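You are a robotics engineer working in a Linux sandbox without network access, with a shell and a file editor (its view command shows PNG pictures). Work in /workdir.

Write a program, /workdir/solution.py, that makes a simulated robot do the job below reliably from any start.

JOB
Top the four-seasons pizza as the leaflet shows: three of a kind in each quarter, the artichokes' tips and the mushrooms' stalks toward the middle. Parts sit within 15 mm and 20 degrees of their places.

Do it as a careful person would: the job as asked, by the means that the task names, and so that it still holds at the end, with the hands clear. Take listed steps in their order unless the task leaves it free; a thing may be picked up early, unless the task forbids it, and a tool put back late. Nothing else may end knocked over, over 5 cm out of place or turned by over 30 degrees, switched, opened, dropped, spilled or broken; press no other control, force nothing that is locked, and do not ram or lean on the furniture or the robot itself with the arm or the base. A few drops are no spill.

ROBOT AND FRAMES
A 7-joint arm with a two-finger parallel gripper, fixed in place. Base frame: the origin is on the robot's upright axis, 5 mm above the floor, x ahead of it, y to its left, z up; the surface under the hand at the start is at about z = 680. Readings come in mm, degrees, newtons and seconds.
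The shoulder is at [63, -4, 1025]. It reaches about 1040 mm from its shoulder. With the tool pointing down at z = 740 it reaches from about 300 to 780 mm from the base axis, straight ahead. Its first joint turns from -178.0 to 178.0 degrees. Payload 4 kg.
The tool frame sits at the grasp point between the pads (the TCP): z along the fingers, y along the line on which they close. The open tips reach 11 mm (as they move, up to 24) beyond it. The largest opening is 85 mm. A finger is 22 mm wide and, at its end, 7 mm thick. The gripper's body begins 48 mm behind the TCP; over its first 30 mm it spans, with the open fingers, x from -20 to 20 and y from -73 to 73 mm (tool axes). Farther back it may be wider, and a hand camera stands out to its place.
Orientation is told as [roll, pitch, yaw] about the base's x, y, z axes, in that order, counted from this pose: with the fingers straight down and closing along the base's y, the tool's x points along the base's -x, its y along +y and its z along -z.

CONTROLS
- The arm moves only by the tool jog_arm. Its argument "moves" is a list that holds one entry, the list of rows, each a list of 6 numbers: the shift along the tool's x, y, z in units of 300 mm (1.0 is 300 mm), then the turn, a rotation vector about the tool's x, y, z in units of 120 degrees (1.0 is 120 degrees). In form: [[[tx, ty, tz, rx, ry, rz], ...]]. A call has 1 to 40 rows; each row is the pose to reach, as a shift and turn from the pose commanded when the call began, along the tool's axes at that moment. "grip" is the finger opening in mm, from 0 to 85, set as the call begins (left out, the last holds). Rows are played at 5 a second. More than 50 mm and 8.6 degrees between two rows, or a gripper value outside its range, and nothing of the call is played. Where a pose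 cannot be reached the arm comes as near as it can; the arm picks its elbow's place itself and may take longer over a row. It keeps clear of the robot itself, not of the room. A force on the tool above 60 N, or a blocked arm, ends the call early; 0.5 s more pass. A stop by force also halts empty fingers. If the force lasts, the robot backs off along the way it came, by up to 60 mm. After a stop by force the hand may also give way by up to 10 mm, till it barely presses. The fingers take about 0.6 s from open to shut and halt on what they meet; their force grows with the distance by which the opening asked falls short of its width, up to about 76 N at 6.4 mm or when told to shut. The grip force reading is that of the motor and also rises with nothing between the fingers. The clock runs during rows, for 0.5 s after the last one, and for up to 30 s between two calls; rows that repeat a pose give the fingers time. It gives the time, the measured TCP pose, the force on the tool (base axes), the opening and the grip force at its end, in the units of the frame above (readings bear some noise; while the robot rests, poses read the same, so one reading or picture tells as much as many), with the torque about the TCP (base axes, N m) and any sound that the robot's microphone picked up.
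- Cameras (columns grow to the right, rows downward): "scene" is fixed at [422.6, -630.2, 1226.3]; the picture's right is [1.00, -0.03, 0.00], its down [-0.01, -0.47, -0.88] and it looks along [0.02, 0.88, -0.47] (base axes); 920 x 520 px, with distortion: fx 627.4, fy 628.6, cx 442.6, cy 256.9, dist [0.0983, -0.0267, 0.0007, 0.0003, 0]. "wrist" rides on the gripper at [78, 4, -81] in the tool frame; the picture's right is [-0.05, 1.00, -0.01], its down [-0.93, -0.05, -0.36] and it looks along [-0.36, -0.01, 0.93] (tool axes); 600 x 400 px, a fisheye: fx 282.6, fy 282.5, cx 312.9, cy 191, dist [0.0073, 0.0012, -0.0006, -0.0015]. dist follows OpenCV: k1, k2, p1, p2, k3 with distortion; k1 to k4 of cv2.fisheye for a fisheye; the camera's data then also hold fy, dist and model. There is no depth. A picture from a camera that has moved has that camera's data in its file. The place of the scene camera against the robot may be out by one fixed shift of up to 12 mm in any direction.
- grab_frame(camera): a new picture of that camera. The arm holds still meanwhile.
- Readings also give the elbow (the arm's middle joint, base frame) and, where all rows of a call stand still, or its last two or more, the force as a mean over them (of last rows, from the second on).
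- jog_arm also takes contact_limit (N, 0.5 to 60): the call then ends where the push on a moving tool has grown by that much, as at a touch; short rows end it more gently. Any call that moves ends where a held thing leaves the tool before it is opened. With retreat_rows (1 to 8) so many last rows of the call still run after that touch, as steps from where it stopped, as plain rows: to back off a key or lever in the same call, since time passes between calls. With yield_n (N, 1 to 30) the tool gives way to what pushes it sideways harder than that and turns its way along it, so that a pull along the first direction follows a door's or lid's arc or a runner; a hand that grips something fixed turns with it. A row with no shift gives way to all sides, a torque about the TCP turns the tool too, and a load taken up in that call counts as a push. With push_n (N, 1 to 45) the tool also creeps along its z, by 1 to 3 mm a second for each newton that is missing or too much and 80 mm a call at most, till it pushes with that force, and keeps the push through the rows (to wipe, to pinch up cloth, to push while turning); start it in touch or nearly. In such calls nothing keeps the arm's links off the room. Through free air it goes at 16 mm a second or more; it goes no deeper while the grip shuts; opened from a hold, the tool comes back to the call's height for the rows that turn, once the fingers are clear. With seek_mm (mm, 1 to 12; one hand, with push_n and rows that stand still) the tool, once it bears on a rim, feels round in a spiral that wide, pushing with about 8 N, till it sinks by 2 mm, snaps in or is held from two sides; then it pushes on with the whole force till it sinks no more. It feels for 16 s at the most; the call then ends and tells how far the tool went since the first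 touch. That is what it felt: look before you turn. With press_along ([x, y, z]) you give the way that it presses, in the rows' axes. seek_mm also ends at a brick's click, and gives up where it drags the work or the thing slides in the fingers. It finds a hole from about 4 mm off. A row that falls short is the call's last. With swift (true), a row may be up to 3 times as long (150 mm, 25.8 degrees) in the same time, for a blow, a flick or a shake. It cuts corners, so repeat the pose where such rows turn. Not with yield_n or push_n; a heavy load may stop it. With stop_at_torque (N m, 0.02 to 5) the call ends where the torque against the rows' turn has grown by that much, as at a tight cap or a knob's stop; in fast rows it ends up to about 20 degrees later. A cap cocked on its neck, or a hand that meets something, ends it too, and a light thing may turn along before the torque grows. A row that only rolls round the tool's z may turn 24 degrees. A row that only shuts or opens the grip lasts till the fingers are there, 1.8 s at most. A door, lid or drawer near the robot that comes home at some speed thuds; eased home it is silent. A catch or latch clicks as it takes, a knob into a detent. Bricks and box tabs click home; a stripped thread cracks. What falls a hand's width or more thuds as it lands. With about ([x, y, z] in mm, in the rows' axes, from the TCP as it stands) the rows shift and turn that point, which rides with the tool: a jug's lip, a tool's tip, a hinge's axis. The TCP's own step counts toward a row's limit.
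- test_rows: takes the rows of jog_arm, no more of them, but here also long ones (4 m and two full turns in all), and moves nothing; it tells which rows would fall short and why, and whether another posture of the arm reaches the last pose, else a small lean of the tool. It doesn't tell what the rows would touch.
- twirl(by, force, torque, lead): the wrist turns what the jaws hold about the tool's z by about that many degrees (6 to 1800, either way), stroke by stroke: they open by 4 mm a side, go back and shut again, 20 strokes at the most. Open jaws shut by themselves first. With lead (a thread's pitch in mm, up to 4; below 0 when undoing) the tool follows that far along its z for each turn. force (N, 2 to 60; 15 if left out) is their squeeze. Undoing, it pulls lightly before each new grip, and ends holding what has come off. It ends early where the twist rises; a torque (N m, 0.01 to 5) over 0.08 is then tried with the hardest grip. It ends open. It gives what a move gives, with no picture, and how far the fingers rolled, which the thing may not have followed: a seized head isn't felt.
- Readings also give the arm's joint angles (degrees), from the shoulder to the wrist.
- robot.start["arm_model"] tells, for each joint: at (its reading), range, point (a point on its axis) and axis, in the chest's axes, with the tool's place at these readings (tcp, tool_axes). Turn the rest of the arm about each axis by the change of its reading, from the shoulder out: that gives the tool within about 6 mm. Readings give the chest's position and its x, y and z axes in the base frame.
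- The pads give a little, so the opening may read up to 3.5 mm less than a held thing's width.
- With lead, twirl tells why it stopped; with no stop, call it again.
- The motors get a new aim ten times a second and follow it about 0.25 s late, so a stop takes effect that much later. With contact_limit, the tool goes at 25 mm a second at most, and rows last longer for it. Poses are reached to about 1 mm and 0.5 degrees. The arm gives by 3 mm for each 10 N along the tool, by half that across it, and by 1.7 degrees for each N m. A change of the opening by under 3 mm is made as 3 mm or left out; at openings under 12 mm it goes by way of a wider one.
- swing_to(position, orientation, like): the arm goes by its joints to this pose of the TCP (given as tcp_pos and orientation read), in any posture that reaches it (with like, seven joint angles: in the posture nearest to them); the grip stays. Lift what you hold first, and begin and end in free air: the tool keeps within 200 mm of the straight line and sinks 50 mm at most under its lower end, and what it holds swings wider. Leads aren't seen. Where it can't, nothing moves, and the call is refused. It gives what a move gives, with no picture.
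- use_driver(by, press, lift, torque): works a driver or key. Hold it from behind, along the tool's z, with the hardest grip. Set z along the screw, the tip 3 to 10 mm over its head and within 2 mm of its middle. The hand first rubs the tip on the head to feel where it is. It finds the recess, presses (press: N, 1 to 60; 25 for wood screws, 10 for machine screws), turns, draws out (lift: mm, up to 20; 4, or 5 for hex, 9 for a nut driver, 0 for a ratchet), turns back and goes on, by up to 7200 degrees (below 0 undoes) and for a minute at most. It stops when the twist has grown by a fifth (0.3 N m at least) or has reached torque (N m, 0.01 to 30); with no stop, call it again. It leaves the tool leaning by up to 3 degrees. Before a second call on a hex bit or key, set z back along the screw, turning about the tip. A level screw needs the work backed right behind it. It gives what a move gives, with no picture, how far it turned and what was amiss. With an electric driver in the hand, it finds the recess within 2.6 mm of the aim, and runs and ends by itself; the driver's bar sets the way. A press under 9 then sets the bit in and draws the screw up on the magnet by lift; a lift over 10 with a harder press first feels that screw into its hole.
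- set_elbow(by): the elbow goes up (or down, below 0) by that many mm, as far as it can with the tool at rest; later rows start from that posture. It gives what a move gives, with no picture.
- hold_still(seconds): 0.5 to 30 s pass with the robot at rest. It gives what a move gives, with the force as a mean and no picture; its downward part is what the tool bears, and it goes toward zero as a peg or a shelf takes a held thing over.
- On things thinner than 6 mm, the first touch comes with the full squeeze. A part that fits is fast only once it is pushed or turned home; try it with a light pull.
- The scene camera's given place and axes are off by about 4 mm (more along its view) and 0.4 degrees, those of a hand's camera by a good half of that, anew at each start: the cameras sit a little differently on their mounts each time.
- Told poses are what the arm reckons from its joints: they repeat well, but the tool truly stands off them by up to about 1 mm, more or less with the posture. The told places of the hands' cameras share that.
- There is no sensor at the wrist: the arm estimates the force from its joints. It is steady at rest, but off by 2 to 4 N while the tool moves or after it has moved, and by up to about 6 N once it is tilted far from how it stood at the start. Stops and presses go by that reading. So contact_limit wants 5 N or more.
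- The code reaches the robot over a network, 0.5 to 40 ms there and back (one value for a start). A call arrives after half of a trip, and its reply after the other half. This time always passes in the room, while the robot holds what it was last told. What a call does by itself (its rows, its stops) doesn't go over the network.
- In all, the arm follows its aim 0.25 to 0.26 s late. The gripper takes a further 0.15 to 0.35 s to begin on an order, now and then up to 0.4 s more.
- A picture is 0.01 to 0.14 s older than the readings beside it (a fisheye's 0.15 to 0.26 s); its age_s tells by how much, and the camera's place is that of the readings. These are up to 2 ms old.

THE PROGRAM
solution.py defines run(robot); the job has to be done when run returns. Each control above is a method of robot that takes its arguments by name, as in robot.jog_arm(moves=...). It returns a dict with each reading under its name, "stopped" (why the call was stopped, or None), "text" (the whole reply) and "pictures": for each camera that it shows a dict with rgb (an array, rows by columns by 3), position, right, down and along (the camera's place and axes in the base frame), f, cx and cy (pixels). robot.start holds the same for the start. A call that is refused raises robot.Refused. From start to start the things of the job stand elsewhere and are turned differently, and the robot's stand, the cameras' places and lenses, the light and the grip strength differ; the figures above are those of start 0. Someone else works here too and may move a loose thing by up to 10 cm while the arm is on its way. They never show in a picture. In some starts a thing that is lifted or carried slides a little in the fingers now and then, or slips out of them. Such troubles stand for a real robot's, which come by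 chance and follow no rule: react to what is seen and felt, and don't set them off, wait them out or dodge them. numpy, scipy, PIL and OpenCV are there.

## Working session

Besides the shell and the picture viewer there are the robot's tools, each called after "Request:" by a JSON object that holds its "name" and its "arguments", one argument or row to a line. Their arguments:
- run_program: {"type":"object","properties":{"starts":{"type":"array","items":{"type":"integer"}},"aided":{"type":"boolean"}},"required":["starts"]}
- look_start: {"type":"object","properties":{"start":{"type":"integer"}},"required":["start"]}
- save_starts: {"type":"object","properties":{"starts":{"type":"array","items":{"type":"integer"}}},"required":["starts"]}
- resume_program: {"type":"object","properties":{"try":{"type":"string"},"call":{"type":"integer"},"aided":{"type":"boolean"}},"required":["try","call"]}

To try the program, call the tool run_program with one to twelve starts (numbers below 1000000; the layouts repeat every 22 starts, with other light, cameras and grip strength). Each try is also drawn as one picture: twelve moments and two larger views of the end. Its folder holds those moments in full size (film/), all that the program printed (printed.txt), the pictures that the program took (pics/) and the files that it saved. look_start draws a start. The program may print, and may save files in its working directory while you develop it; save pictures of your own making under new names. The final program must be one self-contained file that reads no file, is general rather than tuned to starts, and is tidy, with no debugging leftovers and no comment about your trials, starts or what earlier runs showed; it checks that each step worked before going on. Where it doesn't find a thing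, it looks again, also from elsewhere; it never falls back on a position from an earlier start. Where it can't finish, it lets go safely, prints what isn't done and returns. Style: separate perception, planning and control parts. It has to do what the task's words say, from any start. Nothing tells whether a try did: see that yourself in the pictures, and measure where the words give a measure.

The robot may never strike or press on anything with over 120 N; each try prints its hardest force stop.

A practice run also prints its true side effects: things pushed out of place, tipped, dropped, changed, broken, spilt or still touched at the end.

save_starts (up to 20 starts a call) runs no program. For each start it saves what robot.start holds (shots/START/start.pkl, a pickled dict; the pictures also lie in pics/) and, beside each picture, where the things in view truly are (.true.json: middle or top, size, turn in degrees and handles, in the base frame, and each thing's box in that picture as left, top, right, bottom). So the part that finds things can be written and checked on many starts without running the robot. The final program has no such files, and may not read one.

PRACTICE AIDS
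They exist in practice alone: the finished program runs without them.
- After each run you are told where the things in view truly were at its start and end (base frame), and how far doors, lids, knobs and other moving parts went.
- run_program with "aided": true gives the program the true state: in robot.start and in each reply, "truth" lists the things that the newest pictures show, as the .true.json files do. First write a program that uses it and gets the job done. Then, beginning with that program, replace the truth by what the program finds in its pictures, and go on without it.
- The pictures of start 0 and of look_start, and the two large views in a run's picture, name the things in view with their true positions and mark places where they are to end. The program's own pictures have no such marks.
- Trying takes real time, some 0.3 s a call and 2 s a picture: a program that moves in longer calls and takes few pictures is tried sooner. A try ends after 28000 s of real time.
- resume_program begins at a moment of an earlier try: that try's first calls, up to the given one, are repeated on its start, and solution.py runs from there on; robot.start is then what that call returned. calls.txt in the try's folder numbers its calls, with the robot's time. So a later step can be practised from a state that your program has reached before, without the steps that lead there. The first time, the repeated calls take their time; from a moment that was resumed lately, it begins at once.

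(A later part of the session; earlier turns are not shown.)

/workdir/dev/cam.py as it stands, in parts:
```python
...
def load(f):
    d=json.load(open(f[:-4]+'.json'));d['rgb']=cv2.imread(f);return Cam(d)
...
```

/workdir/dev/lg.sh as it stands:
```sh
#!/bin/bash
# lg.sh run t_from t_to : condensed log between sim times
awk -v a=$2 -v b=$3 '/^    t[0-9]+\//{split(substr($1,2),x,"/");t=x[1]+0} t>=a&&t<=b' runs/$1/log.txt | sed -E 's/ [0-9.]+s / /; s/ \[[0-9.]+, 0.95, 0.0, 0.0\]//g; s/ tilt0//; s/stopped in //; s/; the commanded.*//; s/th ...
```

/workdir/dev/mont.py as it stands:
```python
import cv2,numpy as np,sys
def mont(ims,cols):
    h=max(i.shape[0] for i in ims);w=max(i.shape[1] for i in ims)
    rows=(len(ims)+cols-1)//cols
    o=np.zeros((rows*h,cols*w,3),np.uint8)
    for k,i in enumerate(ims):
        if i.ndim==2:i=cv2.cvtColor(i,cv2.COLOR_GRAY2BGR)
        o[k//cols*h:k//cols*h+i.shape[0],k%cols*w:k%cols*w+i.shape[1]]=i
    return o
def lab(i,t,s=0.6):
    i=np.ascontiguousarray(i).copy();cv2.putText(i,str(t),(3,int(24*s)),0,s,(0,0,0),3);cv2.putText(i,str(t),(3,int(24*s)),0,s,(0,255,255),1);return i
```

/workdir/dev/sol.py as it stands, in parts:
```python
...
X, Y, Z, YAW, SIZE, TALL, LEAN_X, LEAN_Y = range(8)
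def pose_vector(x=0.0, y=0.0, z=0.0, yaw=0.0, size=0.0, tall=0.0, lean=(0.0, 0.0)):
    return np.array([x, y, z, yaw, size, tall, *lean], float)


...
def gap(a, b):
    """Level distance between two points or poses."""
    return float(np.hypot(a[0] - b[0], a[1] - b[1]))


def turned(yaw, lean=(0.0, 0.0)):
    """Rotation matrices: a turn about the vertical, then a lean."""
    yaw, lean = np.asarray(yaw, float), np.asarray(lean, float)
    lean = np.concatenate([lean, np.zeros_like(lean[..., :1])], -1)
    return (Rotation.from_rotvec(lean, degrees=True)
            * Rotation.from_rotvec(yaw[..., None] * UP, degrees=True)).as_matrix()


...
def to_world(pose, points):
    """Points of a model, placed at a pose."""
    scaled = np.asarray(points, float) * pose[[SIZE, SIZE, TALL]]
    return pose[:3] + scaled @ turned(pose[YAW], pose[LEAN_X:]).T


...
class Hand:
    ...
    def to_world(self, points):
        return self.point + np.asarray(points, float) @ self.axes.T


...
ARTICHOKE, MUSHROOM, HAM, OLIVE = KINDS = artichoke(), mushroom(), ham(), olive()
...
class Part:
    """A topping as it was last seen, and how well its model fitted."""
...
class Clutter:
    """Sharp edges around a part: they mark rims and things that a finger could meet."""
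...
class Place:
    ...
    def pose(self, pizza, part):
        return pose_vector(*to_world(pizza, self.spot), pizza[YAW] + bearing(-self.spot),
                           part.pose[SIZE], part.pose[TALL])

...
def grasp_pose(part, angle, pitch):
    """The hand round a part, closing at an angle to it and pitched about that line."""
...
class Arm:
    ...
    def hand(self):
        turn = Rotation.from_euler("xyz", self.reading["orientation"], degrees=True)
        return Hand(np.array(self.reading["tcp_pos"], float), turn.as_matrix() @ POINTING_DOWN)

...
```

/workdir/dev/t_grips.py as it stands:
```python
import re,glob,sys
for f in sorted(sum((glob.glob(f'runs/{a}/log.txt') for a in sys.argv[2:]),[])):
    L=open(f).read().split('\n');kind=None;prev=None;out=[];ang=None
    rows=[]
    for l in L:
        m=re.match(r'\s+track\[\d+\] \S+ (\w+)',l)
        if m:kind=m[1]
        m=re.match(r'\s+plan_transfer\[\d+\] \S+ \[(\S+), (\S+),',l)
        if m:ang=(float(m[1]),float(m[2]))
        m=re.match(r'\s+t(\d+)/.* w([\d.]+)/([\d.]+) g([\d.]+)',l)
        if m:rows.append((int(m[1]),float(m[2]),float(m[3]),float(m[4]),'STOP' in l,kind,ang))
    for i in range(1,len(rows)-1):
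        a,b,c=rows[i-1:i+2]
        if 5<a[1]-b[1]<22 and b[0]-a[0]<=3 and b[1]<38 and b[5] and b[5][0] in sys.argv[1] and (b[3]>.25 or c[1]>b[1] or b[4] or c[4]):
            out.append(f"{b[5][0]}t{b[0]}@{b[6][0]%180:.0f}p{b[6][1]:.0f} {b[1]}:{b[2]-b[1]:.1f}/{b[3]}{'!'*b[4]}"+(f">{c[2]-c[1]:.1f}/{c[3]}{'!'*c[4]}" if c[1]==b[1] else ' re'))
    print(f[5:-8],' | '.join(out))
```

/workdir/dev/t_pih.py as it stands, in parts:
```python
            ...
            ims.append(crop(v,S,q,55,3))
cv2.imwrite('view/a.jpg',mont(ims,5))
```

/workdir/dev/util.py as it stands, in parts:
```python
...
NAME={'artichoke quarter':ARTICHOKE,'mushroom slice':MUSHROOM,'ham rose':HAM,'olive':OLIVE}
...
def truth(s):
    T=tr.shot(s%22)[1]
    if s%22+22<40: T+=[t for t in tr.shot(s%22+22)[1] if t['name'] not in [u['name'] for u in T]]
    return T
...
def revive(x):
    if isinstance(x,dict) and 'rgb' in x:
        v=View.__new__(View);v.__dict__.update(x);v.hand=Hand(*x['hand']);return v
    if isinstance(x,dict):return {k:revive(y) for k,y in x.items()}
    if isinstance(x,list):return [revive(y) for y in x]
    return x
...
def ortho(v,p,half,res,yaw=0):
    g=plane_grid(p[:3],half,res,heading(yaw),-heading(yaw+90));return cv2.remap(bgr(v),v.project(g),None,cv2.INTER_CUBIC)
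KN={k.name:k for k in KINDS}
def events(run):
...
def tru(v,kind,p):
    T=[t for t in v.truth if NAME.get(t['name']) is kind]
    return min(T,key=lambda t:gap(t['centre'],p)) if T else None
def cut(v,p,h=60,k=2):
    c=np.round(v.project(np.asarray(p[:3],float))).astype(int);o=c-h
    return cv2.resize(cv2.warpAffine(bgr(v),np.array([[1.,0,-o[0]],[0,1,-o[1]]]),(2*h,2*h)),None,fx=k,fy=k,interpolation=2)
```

```bash
cd /workdir; N=75 bash dev/lg.sh 011_start5 384 521 125 | grep -vE "g0\.[0-2] F\[[^]]*\] *$"
```

```text
track[98] ham  [496.8 -16.0 737.7 -124.4] [0.93 0.95 0.2 -0.0] s0.71 err [-0.2 -1.0] z0.7 yaw2
FILL olive [32.0 -32.0]
mp[100] oliv [419.4 -451.2 729.7 123.4] s0.91 err [0.4 -0.2] z0.7 yaw-3
plan[100] [90.0 0.0 32.6 180.0 39.0]
track[101] oliv [418.9 -450.7 729.7 125.3] s0.86 err [-0.1 0.3] z0.7 yaw-1
t395 [419.5 -450.8 763.3] y125 l0 off 5.1 0.1 w32.6/32.3 g0.6 F[-1.6 0.2 2.6] STOP row 7: touch
PRINT olive: a finger met something beside it
mp[103] oliv [601.4 -339.2 726.0 100.5] s0.91 err [-0.6 -1.2] z1.0 yaw-2
plan[103] [0.0 0.0 40.0 0.0 15.3]
track[104] oliv [601.5 -338.2 726.0 99.5] s0.87 err [-0.5 -0.2] z1.0 yaw-3
track[105] oliv [602.0 -338.3 726.0 102.5] s0.82 err [0.0 -0.3] z1.0 yaw-1
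t413 [600.6 -337.7 754.5] y10 l0 off 1.0 0.3 w24.7/25.2 g1.6 F[-1.8 0.9 3.6]  
t419 [467.5 -153.0 797.5] y-168 l0 off 1.7 0.1 w24.7/25.2 g2.0 F[-1.3 -1.3 2.3]  
t422 [416.9 -81.9 795.0] y-97 l0 off 1.5 0.3 w24.7/25.2 g1.6 F[0.2 -0.7 0.8]  
t424 [416.9 -82.1 794.7] y-97 l0 off 1.4 0.3 w24.7/25.2 g1.4 F[-2.0 1.0 1.3]  
pih[106] oliv [418.3 -82.5 766.2 -5.4] [0.93 0.95 -0.02 -0.2] s0.87 err [1.3 0.5] z1.2 yaw-1
pizza_in_place[106] True
t427 [415.4 -82.8 767.7] y-96 l0 off 1.6 0.2 w24.7/25.2 g1.7 F[-0.7 -0.2 2.6]  
track[107] oliv [416.0 -83.6 737.7 -2.5] [0.93 0.95 -0.02 -0.2] s0.83 err [1.0 0.4] z0.7 yaw0
FILL olive [80.0 -32.0]
mp[109] oliv [349.7 -543.1 726.6 36.5] s0.90 err [0.7 -0.1] z1.6 yaw-3
plan[109] [90.0 0.0 32.6 0.0 14.5]
track[110] oliv [349.2 -542.7 726.6 36.8] s0.87 err [0.2 0.3] z1.6 yaw-2
track[111] oliv [349.5 -542.8 726.6 39.4] s0.80 err [0.5 0.2] z1.6 yaw0
t448 [349.2 -542.9 755.0] y37 l0 w17.3/18.5 g1.1 F[-1.3 1.1 2.5]  
t451 [349.1 -542.9 755.1] y37 l0 w16.7/17.6 g0.7 F[-1.3 1.1 2.2] STOP row 4: the held thing left the tool
PRINT olive: the fingers closed on nothing
mp[113] oliv [419.6 -451.0 729.9 123.9] s0.95 err [-0.4 -0.0] z0.9 yaw-2
plan[113] [90.0 0.0 32.6 0.0 39.1]
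track[114] oliv [419.2 -451.0 729.9 125.8] s0.86 err [-0.8 -0.0] z0.9 yaw-0
t465 [420.2 -451.3 763.2] y126 l0 off 4.9 0.2 w32.6/32.3 g0.1 F[-2.0 0.0 2.0] STOP row 9: touch
PRINT olive: a finger met something beside it
mp[116] oliv [420.1 -451.9 730.4 125.2] s0.92 err [0.1 -0.9] z1.4 yaw-1
plan[116] [90.0 0.0 32.6 0.0 69.2]
track[117] oliv [419.9 -451.9 730.4 124.6] s0.86 err [-0.1 -0.9] z1.4 yaw-1
t477 [420.1 -452.3 763.2] y125 l0 off 4.3 0.3 w32.6/32.3 g0.3 F[-1.0 1.9 4.1] STOP row 8: touch
PRINT olive: a finger met something beside it
mp[119] oliv [420.3 -452.0 730.2 122.6] s0.92 err [0.3 0.0] z1.2 yaw-3
plan[119] [90.0 0.0 24.1 0.0 98.7]
track[120] oliv [420.2 -451.8 730.2 125.6] s0.85 err [0.2 0.2] z1.2 yaw-0
```

```bash
cd /workdir; N=30 bash dev/lg.sh 011_start5 484 523 125; cat > dev/t_a.py <<'E'
from util import *
ims=[]
for run,ids in (('011_start5',(100,121,122,125,127)),('011_start20',(0,))):
    V,E=events(run)
    if ids==(0,):
        ev=[(a,r) for n,a,r in E if n=='measure_part' and r.kind is OLIVE and gap(r.pose,(531,54))<15]
        a,r=ev[0];ims+=[lab(cut(v,r.pose,70,2),str(v.id)) for v in a[0]];print([t for t in a[0][0].truth if 'dish' in t['name'] and gap(t['centre'],r.pose)<120],tru(a[0][0],OLIVE,r.pose))
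        ims.append(lab(cut(ev[-1][0][0][0],r.pose,70,2),'last'))
        print([tuple(np.round(list(r.values()),0)) for n,a,r in E if n=='plan_transfer' and r][-20:].__repr__().replace('np.float64',''))
        continue
    for i in ids:
        v=V[i];t=min([t for t in v.truth if t['name']=='olive'],key=lambda t:np.linalg.norm(np.array(t['centre'])-v.hand.point));ims.append(lab(cut(v,t['centre'],70,2),str(i)));print(i,t['centre'],t['size'],t['yaw'],t['tilt'])
cv2.imwrite('view/a.jpg',mont(ims,4))
E
python3 dev/t_a.py
```

```text
t485 [419.7 -451.7 786.3] y123 l0 w24.1/24.4 g0.0 F[-0.9 -0.8 0.3]  
track[120] oliv [420.2 -451.8 730.2 125.6] s0.85 err [0.2 0.2] z1.2 yaw-0
t488 [419.7 -451.6 757.8] y126 l0 off 1.1 0.2 w24.1/24.4 g0.2 F[-2.0 -0.2 2.4]  
track[121] oliv [420.7 -452.5 730.2 128.8] s0.72 err [0.7 -0.5] z1.2 yaw3
t490 [419.8 -451.7 758.1] y126 l0 w17.3/18.1 g1.0 F[-1.8 -0.3 2.4]  
t492 [419.8 -451.7 758.1] y126 l0 w24.1/23.5 g0.2 F[-1.8 -0.2 1.6]  
t493 [419.8 -451.7 758.1] y126 l0 w16.7/17.6 g2.2 F[-1.9 -0.2 1.7]  
t498 [385.3 -112.3 792.9] y16 l0 w16.7/17.6 g2.3 F[-2.0 1.7 3.1]  
t500 [385.4 -112.5 793.0] y16 l0 w16.7/17.6 g2.3 F[-3.0 0.8 2.8]  
pih[122] oliv [385.6 -112.5 765.1 11.6] [0.93 0.95 0.05 -0.19] s0.77 err [0.6 -0.5] z1.1 yaw-4
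pizza_in_place[122] True
t503 [383.1 -112.5 765.7] y23 l0 off 1.2 0.2 w16.7/17.6 g2.1 F[-1.3 -1.2 1.7]  
t504 [383.1 -112.5 765.7] y23 l0 off 1.2 0.2 w24.9/25.2 g0.2 F[-1.2 -1.2 1.7]  
t506 [383.5 -113.0 797.7] y23 l0 off 1.1 0.2 w24.9/25.2 g0.1 F[-2.0 2.3 -0.8]  
track[123] oliv [384.4 -112.4 737.7 24.5] [0.93 0.95 0.08 -0.18] s0.68 err [1.4 0.6] z0.7 yaw2
FILL olive [32.0 -80.0]
t510 [375.8 -581.9 824.6] y-20 l0 off 1.2 0.1 w24.9/25.2 g0.1 F[-3.0 2.5 0.7]  
t512 [403.2 -506.7 825.4] y-20 l0 w24.9/25.2 g0.1 F[-0.5 -0.2 1.3]  
mp[125] oliv [348.9 -541.8 725.5 35.0] s0.70 err [-0.1 1.2] z0.5 yaw-3
plan[125] [90.0 0.0 32.6 180.0 10.6]
t515 [348.8 -542.4 781.6] y35 l0 w32.6/32.3 g0.1 F[-1.4 0.9 3.7]  
track[126] oliv [348.2 -542.0 725.5 27.5] s0.65 err [-0.8 1.0] z0.5 yaw-11
t518 [348.3 -541.7 753.1] y28 l0 off 1.0 0.1 w32.6/32.3 g0.1 F[-1.8 1.1 3.3]  
track[127] oliv [347.6 -541.9 725.5 23.7] s0.63 err [-1.4 1.1] z0.5 yaw-14
t520 [348.4 -541.7 753.2] y28 l0 w17.4/17.2 g0.1 F[-1.8 1.1 3.3]  
t521 [348.4 -541.7 753.2] y28 l0 w32.6/32.3 g0.0 F[-1.8 1.0 3.2]  
t523 [348.3 -541.7 753.2] y28 l0 w16.8/16.4 g0.1 F[-1.8 1.1 3.3]  
100 [419.0, -451.0, 739.0] [26.0, 18.0, 20.0] 126.0 0
121 [420.0, -452.0, 739.0] [26.0, 18.0, 20.0] 126.0 0
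122 [385.0, -112.0, 774.0] [26.0, 18.0, 20.0] 16.0 0
125 [349.0, -543.0, 734.0] [26.0, 18.0, 20.0] -142.0 0
127 [349.0, -543.0, 734.0] [26.0, 18.0, 20.0] -142.0 0
[{'name': 'olive dish', 'centre': [625.0, 17.0, 677.0], 'size': [96.0, 235.0, 14.0], 'yaw': 53.0, 'tilt': 0, 'foot_top_z': [670.0, 684.0]}] {'name': 'olive', 'centre': [531.0, 54.0, 683.0], 'size': [25.0, 18.0, 17.0], 'yaw': 131.0, 'tilt': 0, 'foot_top_z': [674.0, 691.0]}
[((90.0), (0.0), (32.0), (180.0), (100.0)), ((180.0), (0.0), (39.0), (180.0), (125.0)), ((90.0), (0.0), (32.0), (180.0), (129.0)), ((0.0), (0.0), (39.0), (180.0), (155.0)), ((90.0), (0.0), (32.0), (180.0), (38.0)), ((90.0), (0.0), (32.0), (180.0), (39.0)), ((90.0), (0.0), (32.0), (180.0), (69.0)), ((180.0), (0.0), (39.0), (180.0), (76.0)), ((90.0), (0.0), (32.0), (180.0), (99.0)), ((180.0), (0.0), (39.0), (180.0), (107.0)), ((180.0), (0.0), (39.0), (180.0), (110.0)), ((180.0), (0.0), (39.0), (180.0), (110.0)), ((270.0), (0.0), (32.0), (0.0), (39.0)), ((90.0), (0.0), (32.0), (180.0), (69.0)), ((0.0), (0.0), (39.0), (180.0), (76.0)), ((90.0), (0.0), (32.0), (180.0), (98.0)), ((180.0), (0.0), (39.0), (180.0), (108.0)), ((180.0), (0.0), (39.0), (180.0), (110.0)), ((0.0), (0.0), (39.0), (180.0), (110.0)), ((90.0), (0.0), (32.0), (180.0), (128.0))]
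```

View /workdir/view/a.jpg

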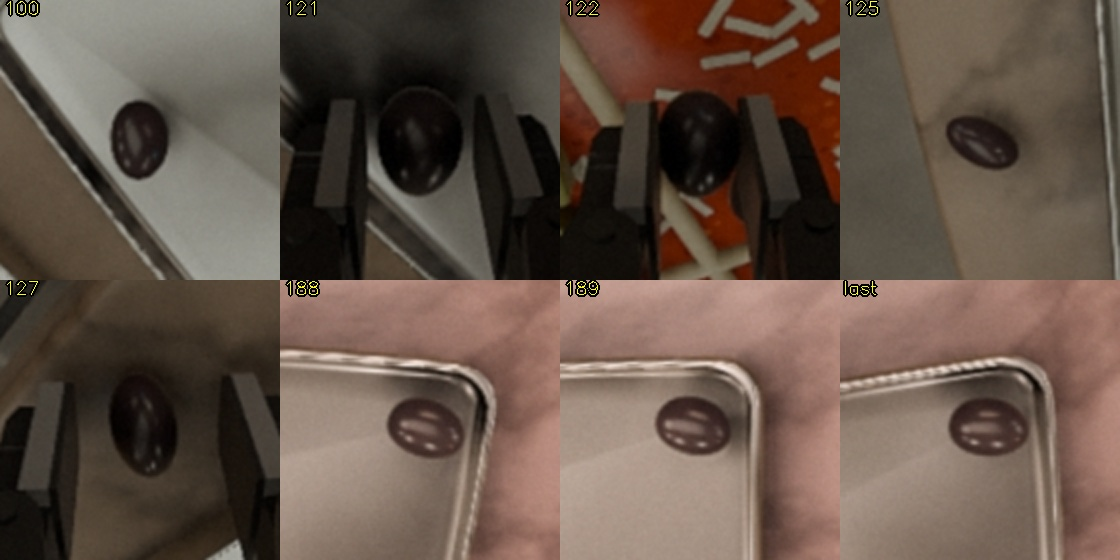

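```bash
cd /workdir; cat > dev/t_tight.py <<'E'
from util import *
def ringdist(P,d):
    # signed distance of points to the dish's outer rectangle (neg inside)
    L=(P[:,:2]-d['centre'][:2])@turned(d['yaw'])[:2,:2];q=np.abs(L)-np.array(d['size'][:2])/2
    return np.linalg.norm(np.maximum(q,0),axis=1)+np.minimum(q.max(1),0)
def free(part,angle,T):
    g,W=grasp_pose(part,angle,0);out=[]
    for side in(1,-1):
        best=-6
        for play in np.arange(-6,10.1,.5):
            P=g.to_world([(x,side*(W/2+play+y),0) for x in np.linspace(-11,11,7) for y in np.linspace(0,7.5,6)])
            hit=any(((ringdist(P,d)>-3)&(ringdist(P,d)<0)).any() for d in T if 'dish' in d['name'])
            if hit:break
            best=play
        out.append(float(best))
    return out
if __name__=='__main__':
  n=0
  for s in range(22):
    T=truth(s);sz=[t for t in T if t['name']=='pizza base'][0]['size'][0]/290
    for t in T:
        if t['name'] not in NAME:continue
        k=NAME[t['name']];part=Part(k,pose_vector(*t['centre'][:2],t['foot_top_z'][0],t['yaw'],sz,.95),1);n+=1
        F={a:free(part,a,T) for a,_ in k.grips}
        if (min(F[90])<7 and k is not HAM) or max(min(f) for f in F.values())<7:
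            d=min([d for d in T if 'dish' in d['name']],key=lambda d:gap(d['centre'],part.pose))
            print(s,k.name[:4],t['centre'][:2],'top-rim',t['foot_top_z'][1]-d['foot_top_z'][1],'h',t['size'][2],'edge',round(ringdist(part.pose[None],d)[0],1),{a:min(f) for a,f in F.items() if k is not HAM or a%45==0})
  print(n,[sum('dish' in t['name'] for t in truth(s)) for s in range(22)])
E
python3 dev/t_tight.py
```

```text
1 mush [530.0, -177.0] top-rim 1.0 h 12.0 edge -29.1 {90: -3.0, 0: 8.0, 52: 0.0, 128: 10.0}
2 ham  [485.0, -294.0] top-rim 6.0 h 16.0 edge -24.8 {0: -6.0, 45: -5.0, 90: 1.0, 135: 4.5}
3 arti [354.0, 633.0] top-rim 2.0 h 11.0 edge -30.2 {90: 5.0, 50: 6.0, 130: -1.0, 0: -1.0}
4 mush [520.0, 301.0] top-rim 3.0 h 13.0 edge -26.3 {90: -4.5, 0: -3.5, 52: -4.0, 128: 10.0}
5 arti [496.0, 157.0] top-rim 2.0 h 13.0 edge -31.7 {90: 4.5, 50: 1.0, 130: 10.0, 0: -1.0}
6 mush [506.0, 260.0] top-rim 2.0 h 11.0 edge -21.5 {90: -6.0, 0: -6.0, 52: -6.0, 128: -6.0}
7 arti [229.0, 538.0] top-rim 3.0 h 13.0 edge -27.1 {90: -2.5, 50: -6.0, 130: 6.5, 0: 10.0}
8 arti [406.0, 528.0] top-rim 4.0 h 13.0 edge -25.1 {90: -5.0, 50: -5.0, 130: 10.0, 0: -4.0}
9 mush [450.0, -165.0] top-rim 3.0 h 13.0 edge -36.3 {90: 2.0, 0: 10.0, 52: 10.0, 128: 3.5}
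11 mush [664.0, -136.0] top-rim 3.0 h 13.0 edge -30.1 {90: -0.5, 0: 10.0, 52: 1.0, 128: 1.5}
12 arti [221.0, 640.0] top-rim 3.0 h 12.0 edge -27.4 {90: 5.5, 50: 0.0, 130: 2.5, 0: -5.5}
13 mush [551.0, 55.0] top-rim 3.0 h 11.0 edge -34.0 {90: 4.0, 0: 10.0, 52: 4.5, 128: 7.0}
13 oliv [714.0, -40.0] top-rim 9.0 h 18.0 edge -26.1 {90: 3.5, 0: 10.0}
14 mush [625.0, 114.0] top-rim 2.0 h 11.0 edge -27.7 {90: -4.5, 0: 10.0, 52: -3.0, 128: 6.0}
14 oliv [589.0, -9.0] top-rim 8.0 h 17.0 edge -20.6 {90: 0.0, 0: 10.0}
15 mush [321.0, -656.0] top-rim 2.0 h 13.0 edge -32.5 {90: 3.0, 0: 5.0, 52: 7.0, 128: 3.0}
17 arti [413.0, 526.0] top-rim 3.0 h 12.0 edge -15.1 {90: -6.0, 50: -6.0, 130: -6.0, 0: -6.0}
17 oliv [262.0, 581.0] top-rim 10.0 h 18.0 edge -16.7 {90: -6.0, 0: -6.0}
17 oliv [272.0, 526.0] top-rim 10.0 h 18.0 edge -20.1 {90: 6.0, 0: -5.5}
18 mush [726.0, 54.0] top-rim 2.0 h 11.0 edge -28.7 {90: -2.0, 0: 9.5, 52: 10.0, 128: 1.0}
20 oliv [531.0, 54.0] top-rim 7.0 h 17.0 edge -20.2 {90: -0.5, 0: -5.0}
21 ham  [439.0, 403.0] top-rim 6.0 h 16.0 edge -29.4 {0: 1.0, 45: 0.5, 90: 0.5, 135: 0.0}
264 [3, 1, 2, 2, 4, 3, 1, 2, 3, 4, 2, 1, 2, 3, 3, 2, 2, 4, 2, 2, 2, 2]
```

```bash
cd /workdir; cat > dev/t_dish.py <<'E'
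from util import *
from t_tight import ringdist
C=[]
for d in sorted(glob.glob('runs/01[01]_start*'))+sorted(glob.glob('runs/01[5-9]_start*')):
    if not os.path.exists(d+'/ev.pkl'):continue
    V,E=events(d[5:]);s=int(d.split('start')[1]);D={}
    for v in V.values():
        for t in v.truth:
            if 'dish' in t['name']:D[t['name']]=t
    for n,a,r in E:
        if n!='measure_part' or r.score<r.kind.sure:continue
        t=tru(a[0][0],r.kind,r.pose)
        if not t or gap(t['centre'],r.pose)>5 or any(c['s']==s and gap(c['pose'],r.pose)<5 for c in C):continue
        dd=min(D.values(),key=lambda x:ringdist(r.pose[None],x)[0]);e=ringdist(r.pose[None],dd)[0]
        C.append(dict(s=s,kind=r.kind.name,pose=r.pose,dish=dd,edge=e,t=t,views=[{**{k:v.__dict__[k] for k in('opening','position','axes','focal','centre','lens')},'rgb':v.rgb,'hand':(v.hand.point,v.hand.axes)} for v in a[0]]))
    print(s,[(t['size']) for t in D.values()],round(r.pose[SIZE],2) if isinstance(r,Part) else '')
pickle.dump(C,open('dev/cases.pkl','wb'));print(len(C),sorted(round(c['edge']) for c in C)[:50])
E
python3 dev/t_dish.py; cat > dev/t_a.py <<'E'
from util import *
C=[c for c in revive(pickle.load(open('dev/cases.pkl','rb'))) if -37<c['edge']<0][:9];ims=[]
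for c in C:
    p=Part(KN[c['kind']],c['pose'],1);cl=Clutter(c['views'],p);d=c['dish'];m=np.r_[p.pose[:2],d['foot_top_z'][1]]
    R=np.array([(x,y) for x,y in((1,1),(1,-1),(-1,-1),(-1,1))])*d['size'][:2]/2@turned(d['yaw'])[:2,:2].T+d['centre'][:2]
    px=((R-m[:2])*(1,-1)/.6+100).round().astype(np.int32)
    for im in [ortho(v,m,60,.6) for v in c['views']]+[cv2.cvtColor(cv2.resize((cl.density[::-1]*255).astype(np.uint8),(201,201)),cv2.COLOR_GRAY2BGR)]:
        o=im.copy();cv2.polylines(o,[px],True,(0,255,0),1);ims.append(lab(cv2.addWeighted(im,.5,o,.5,0),str(c['s'])))
cv2.imwrite('view/a.jpg',mont(ims,6))
E
python3 dev/t_a.py
```

```text
1 [[97.0, 253.0, 16.0], [97.0, 253.0, 16.0], [97.0, 253.0, 16.0], [97.0, 253.0, 16.0]] 
11 [[101.0, 251.0, 15.0], [101.0, 251.0, 15.0], [101.0, 251.0, 15.0], [101.0, 251.0, 15.0]] 
13 [[89.0, 217.0, 13.0], [89.0, 217.0, 13.0], [89.0, 217.0, 13.0], [89.0, 217.0, 13.0]] 
16 [[101.0, 249.0, 15.0], [101.0, 249.0, 15.0], [101.0, 249.0, 15.0], [101.0, 249.0, 15.0]] 
20 [[96.0, 235.0, 14.0], [96.0, 235.0, 14.0], [96.0, 235.0, 14.0], [96.0, 235.0, 14.0]] 
5 [[96.0, 249.0, 15.0], [96.0, 249.0, 15.0], [96.0, 249.0, 15.0], [96.0, 249.0, 15.0]] 
7 [[106.0, 255.0, 14.0], [106.0, 255.0, 14.0], [106.0, 255.0, 14.0], [106.0, 255.0, 14.0]] 
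8 [[89.0, 230.0, 13.0], [89.0, 230.0, 13.0], [89.0, 230.0, 13.0], [89.0, 230.0, 13.0]] 
77 [-47, -47, -43, -37, -34, -34, -34, -32, -31, -29, -27, -26, -25, -22, -21, -20, -20, -17, 30, 34, 35, 35, 35, 37, 37, 38, 38, 39, 39, 40, 43, 45, 45, 46, 47, 47, 48, 49, 49, 50, 50, 50, 52, 53, 54, 54, 57, 58, 59, 60]
```

View /workdir/view/a.jpg

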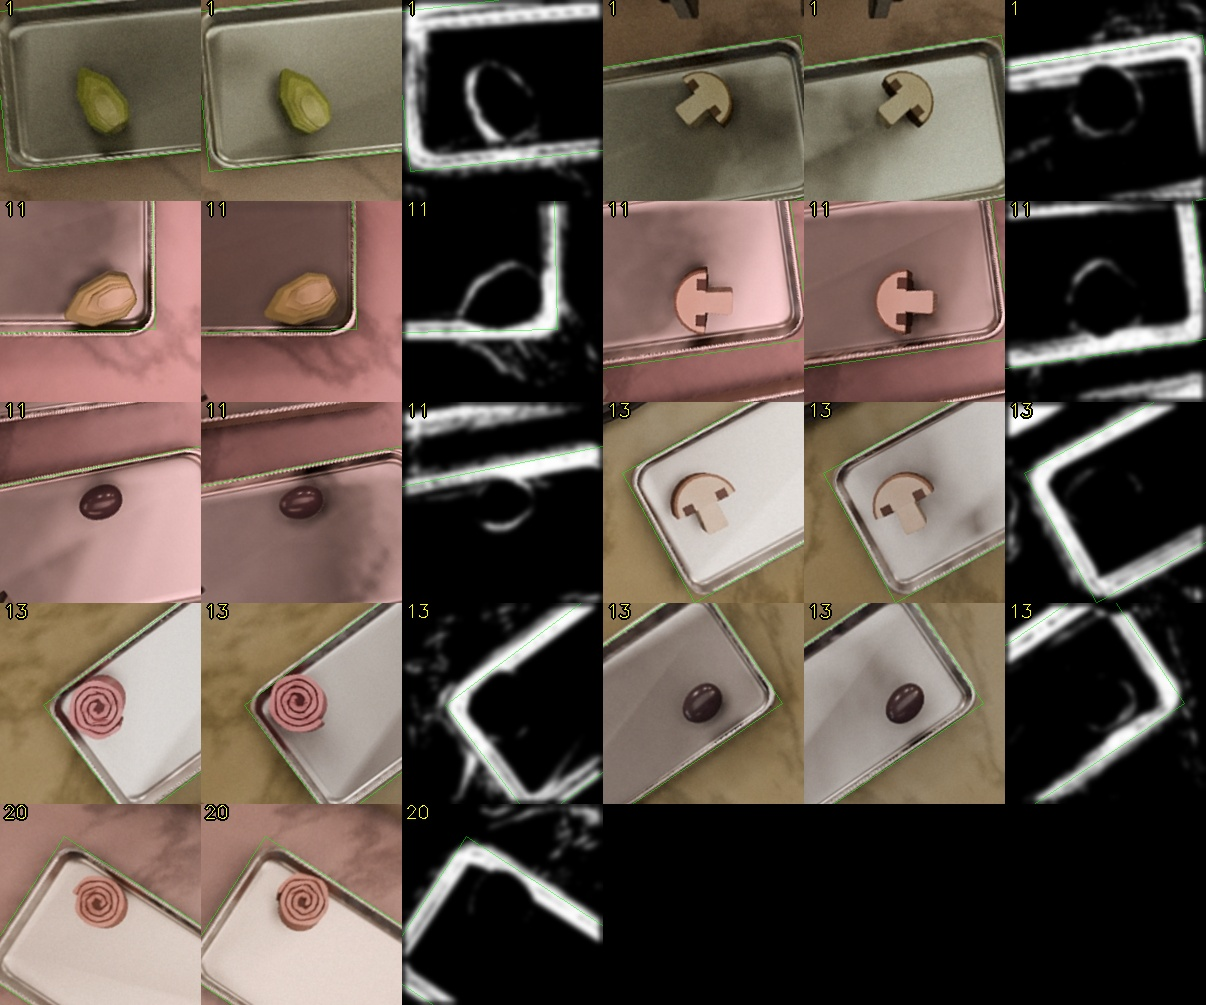

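```bash
cd /workdir; grep -n "arti \[64[0-9]\.\|arti \[65[0-9]\." runs/011_start11/log.txt | cut -c1-60 | head -5; N=34 bash dev/lg.sh 011_start11 183 232 125 | grep -vE "w85"; grep -A6 "plan_transfer" runs/011_start13/log.txt | grep -B3 -A4 "ham  \[1[67]" | cut -c1-125 | sed -n 1,9p
```

```text
45:  find_parts[40] 28.2s oliv [672.1, -219.1, 818.6, 18.6] 
108:  measure_part[65] 0.8s arti [649.4, 389.6, 820.6, 203.8
111:  track[66] 0.0s arti [649.3, 389.7, 820.6, 204.1] [0.98
113:  track[67] 0.0s arti [649.4, 389.5, 820.6, 203.2] [0.98
t184 [368.8 359.7 843.7] y132 l0 w41.5/42.0 g0.0 F[-0.3 -2.2 1.6]  
track[58] arti [364.4 363.7 816.5 132.5] s0.72 err [0.4 -1.3] z2.5 yaw-0
t185 [368.9 359.8 843.8] y132 l0 w26.7/27.5 g0.7 F[-0.1 -2.2 1.8]  
t187 [368.8 359.7 843.8] y132 l0 w41.5/41.5 g0.0 F[-0.2 -2.2 1.6]  
t189 [368.8 359.7 844.0] y132 l0 w26.1/27.5 g2.2 F[-0.2 -2.1 1.6] STOP row 4: the held thing left the tool
t193 [632.9 122.4 883.6] y157 l0 w26.1/26.4 g0.1 F[-0.7 0.0 0.2]  
pih[59] arti [616.4 114.4 856.1 139.2] s0.29 err [35.4 -10.6] z29.1 yaw4
t195 [585.0 193.7 1010.3] y158 l0 w26.1/26.4 g0.0 F[0.7 -1.7 -0.2]  
t197 [543.1 91.6 1010.1] y158 l0 w26.1/26.4 g0.0 F[0.9 -0.9 -0.9]  
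t199 [644.5 49.6 1009.9] y158 l0 w26.1/26.4 g0.1 F[-1.2 -0.6 0.6]  
t200 [686.6 151.1 1009.7] y158 l0 w26.1/26.4 g0.0 F[-0.5 -2.7 0.8]  
find_parts[63] arti [581.0 125.7 826.8 133.9] s0.79 err [-0.0 0.7] z-0.2 yaw-1
PRINT artichoke: it slipped out of the fingers
t205 [597.5 400.7 918.9] y-152 l0 w26.1/26.4 g0.1 F[-0.8 -2.2 0.6]  
t207 [634.9 329.5 918.9] y-152 l0 w26.1/26.4 g0.0 F[-2.3 0.1 0.5]  
mp[65] arti [649.4 389.6 820.6 203.8] s0.76 err [0.4 1.6] z1.6 yaw1
plan[65] [90.0 10.0 41.5 0.0 41.7]
t210 [653.5 391.0 877.7] y-156 l10 w41.5/41.5 g0.1 F[-1.3 0.3 1.8]  
track[66] arti [649.3 389.7 820.6 204.1] s0.71 err [0.3 1.7] z1.6 yaw1
t213 [653.5 391.5 851.4] y-156 l10 off 1.8 0.2 w41.5/41.5 g0.6 F[-1.8 -0.6 3.9]  
track[67] arti [649.4 389.5 820.6 203.2] s0.72 err [0.4 1.5] z1.6 yaw0
t215 [655.0 390.6 852.8] y-156 l10 off 3.6 0.4 w26.7/27.5 g1.8 F[0.5 -2.0 4.5]  
t218 [632.5 122.1 888.0] y158 l10 w26.7/27.3 g1.4 F[-1.2 -0.5 2.2]  
pih[68] arti [627.9 125.8 855.8 150.3] [0.98 0.95 0.02 0.32] s0.56 err [-0.1 0.8] z1.8 yaw-2
pizza_in_place[68] True
t221 [632.5 121.7 861.5] y165 l10 w26.7/27.3 g1.1 F[-0.8 -1.2 4.1]  
t222 [632.5 121.8 861.5] y165 l10 w34.1/33.9 g0.1 F[-1.1 -1.1 3.7]  
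t224 [632.6 121.3 892.8] y165 l10 w34.1/33.9 g0.2 F[0.3 -1.0 0.5]  
track[69] arti [627.1 124.7 828.1 161.3] [0.98 0.95 -0.19 0.05] s0.78 err [0.1 0.7] z1.1 yaw2
FILL artichoke [80.0 32.0]
t229 [335.5 683.2 1217.5] y127 l36 w34.1/33.9 g0.1 F[-1.5 -1.4 -0.5]  
t231 [370.7 658.8 1214.4] y125 l34 w34.1/33.9 g0.0 F[-1.1 -2.2 0.5]  
t232 [387.0 597.7 1203.6] y124 l27 w34.1/33.9 g0.0 F[-1.4 -1.8 -0.7]  
--
  plan_transfer[88] 0.1s [150.0, 0.0, 46.3, 0.0, 37.9]
    t318/511 at [170.5, 515.0, 786.1] y-158 l0 off 0.9 0.2 w46.3/46.9 g0.1 F[0.0, 1.8, 1.4] j[85, 46, 12, 89, -12, 46, -45]  
  track[89] 0.0s ham  [169.9, 516.3, 730.1, 136.6] [0.96, 0.95, 0.0, 0.0] s0.76 err [-0.1, 0.3] z0.1 yaw2 tilt0
    t321/515 at [169.6, 515.4, 760.3] y-163 l0 off 1.6 0.3 w46.3/46.9 g0.1 F[-1.3, 0.1, 5.2] j[85, 48, 13, 89, -14, 42, -49] 
  track[90] 0.0s ham  [170.1, 516.5, 730.1, 135.4] [0.96, 0.95, 0.0, 0.0] s0.73 err [0.1, 0.5] z0.1 yaw0 tilt0
    t323/518 at [169.9, 517.5, 762.3] y-163 l1 off 4.2 0.6 w29.6/30.4 g4.5 F[-0.6, 1.8, 6.4] j[85, 48, 13, 89, -14, 42, -49] 
    t327/523 at [377.2, 182.9, 799.4] y108 l0 off 0.5 0.3 w29.6/30.0 g2.9 F[-0.9, 0.9, -0.9] j[54, 34, 34, 121, -34, 33, -68]
--
```

```bash
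cd /workdir; python3 dev/t_grips.py m '011*' | sed -E 's/>[-0-9./]+//g'; python3 dev/t_grips.py a '011*' | sed -E 's/>[-0-9./]+//g'; grep -h STOP runs/011*/log.txt | sed -E 's/.*STOP//; s/[0-9]+/N/g' | sort | uniq -c
```

```text
011_start1 mt308@0p0 29.3:0.7/1.8 | mt337@128p34 28.3:0.1/1.2! re | mt355@128p42 28.3:0.1/0.6 re | mt360@128p42 27.1:0.1/0.5! re | mt390@0p10 29.4:0.6/1.7 | mt455@128p0 28.3:0.8/2.5
011_start11 mt347@0p34 31.3:0.6/3.0! | mt379@90p0 34.5:-0.6/3.9 | mt419@0p0 31.4:0.5/2.5
011_start13 mt215@0p0 30.9:0.8/2.7! | mt244@90p0 34.0:0.6/6.1 | mt268@52p0 29.8:0.9/4.3
011_start16 
011_start20 mt363@90p0 31.2:1.6/4.4 | mt397@90p0 31.2:1.6/4.2 | mt421@90p0 31.2:1.6/4.9
011_start5 mt233@0p0 29.8:0.6/4.2 | mt260@90p0 32.8:1.2/3.4 | mt286@52p0 28.7:1.3/3.7
011_start7 mt248@52p0 31.2:0.4/3.0 | mt271@90p0 35.6:0.1/0.7 re | mt276@90p0 34.4:0.1/0.1 re
011_start8 
011_start1 at154@90p0 25.1:0.9/3.5 | at184@130p0 31.9:-0.3/0.1 re | at188@130p0 31.3:0.3/0.0 re | at191@130p0 30.7:0.1/0.0 re | at194@130p0 30.1:0.7/0.1 re | at198@130p0 29.5:0.9/0.9 re | at213@130p0 32.1:-0.1/0.1 re | at216@130p0 31.5:-0.3/0.4 re | at220@130p0 30.9:0.3/0.2 re | at224@130p0 30.3:0.5/1.4 | at276@90p0 25.2:0.8/1.7
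011_start11 at137@90p34 26.7:0.8/2.4 | at160@90p0 26.7:0.8/0.9 re | at165@90p0 26.1:0.3/0.0! re | at185@90p0 26.7:0.8/0.7 re | at189@90p0 26.1:1.4/2.2! | at215@90p10 26.7:0.8/1.8 | at322@90p0 26.5:0.8/2.9
011_start13 at139@90p0 26.4:0.7/4.1 | at166@90p0 26.4:0.7/4.8 | at188@90p0 26.4:0.7/4.8
011_start16 
011_start20 at150@130p0 31.3:1.2/3.1 | at176@90p0 24.4:0.8/1.1 re | at180@90p0 23.8:1.7/1.5! | at207@90p10 24.4:0.5/2.7 | at321@90p0 24.4:0.5/0.0 re | at325@90p0 23.8:-0.3/0.0 re | at328@90p0 23.2:0.0/0.5 re | at332@90p0 22.6:0.6/0.0 re | at335@90p0 22.0:0.7/2.3
011_start5 at146@90p0 25.5:1.0/3.0 | at173@90p0 25.5:1.0/3.4 | at201@90p0 25.5:1.0/3.9
011_start7 at138@90p0 27.5:0.9/2.7 | at161@90p0 27.5:0.6/4.4 | at225@90p0 27.5:0.6/3.3
011_start8 
     30  stopped in row N: the force on the tool changed by as much as was asked; the commanded pose now lies on the row's line, as far along as the tool got 
     21  stopped in row N: the held thing left the tool; the commanded pose is now the measured one 
```

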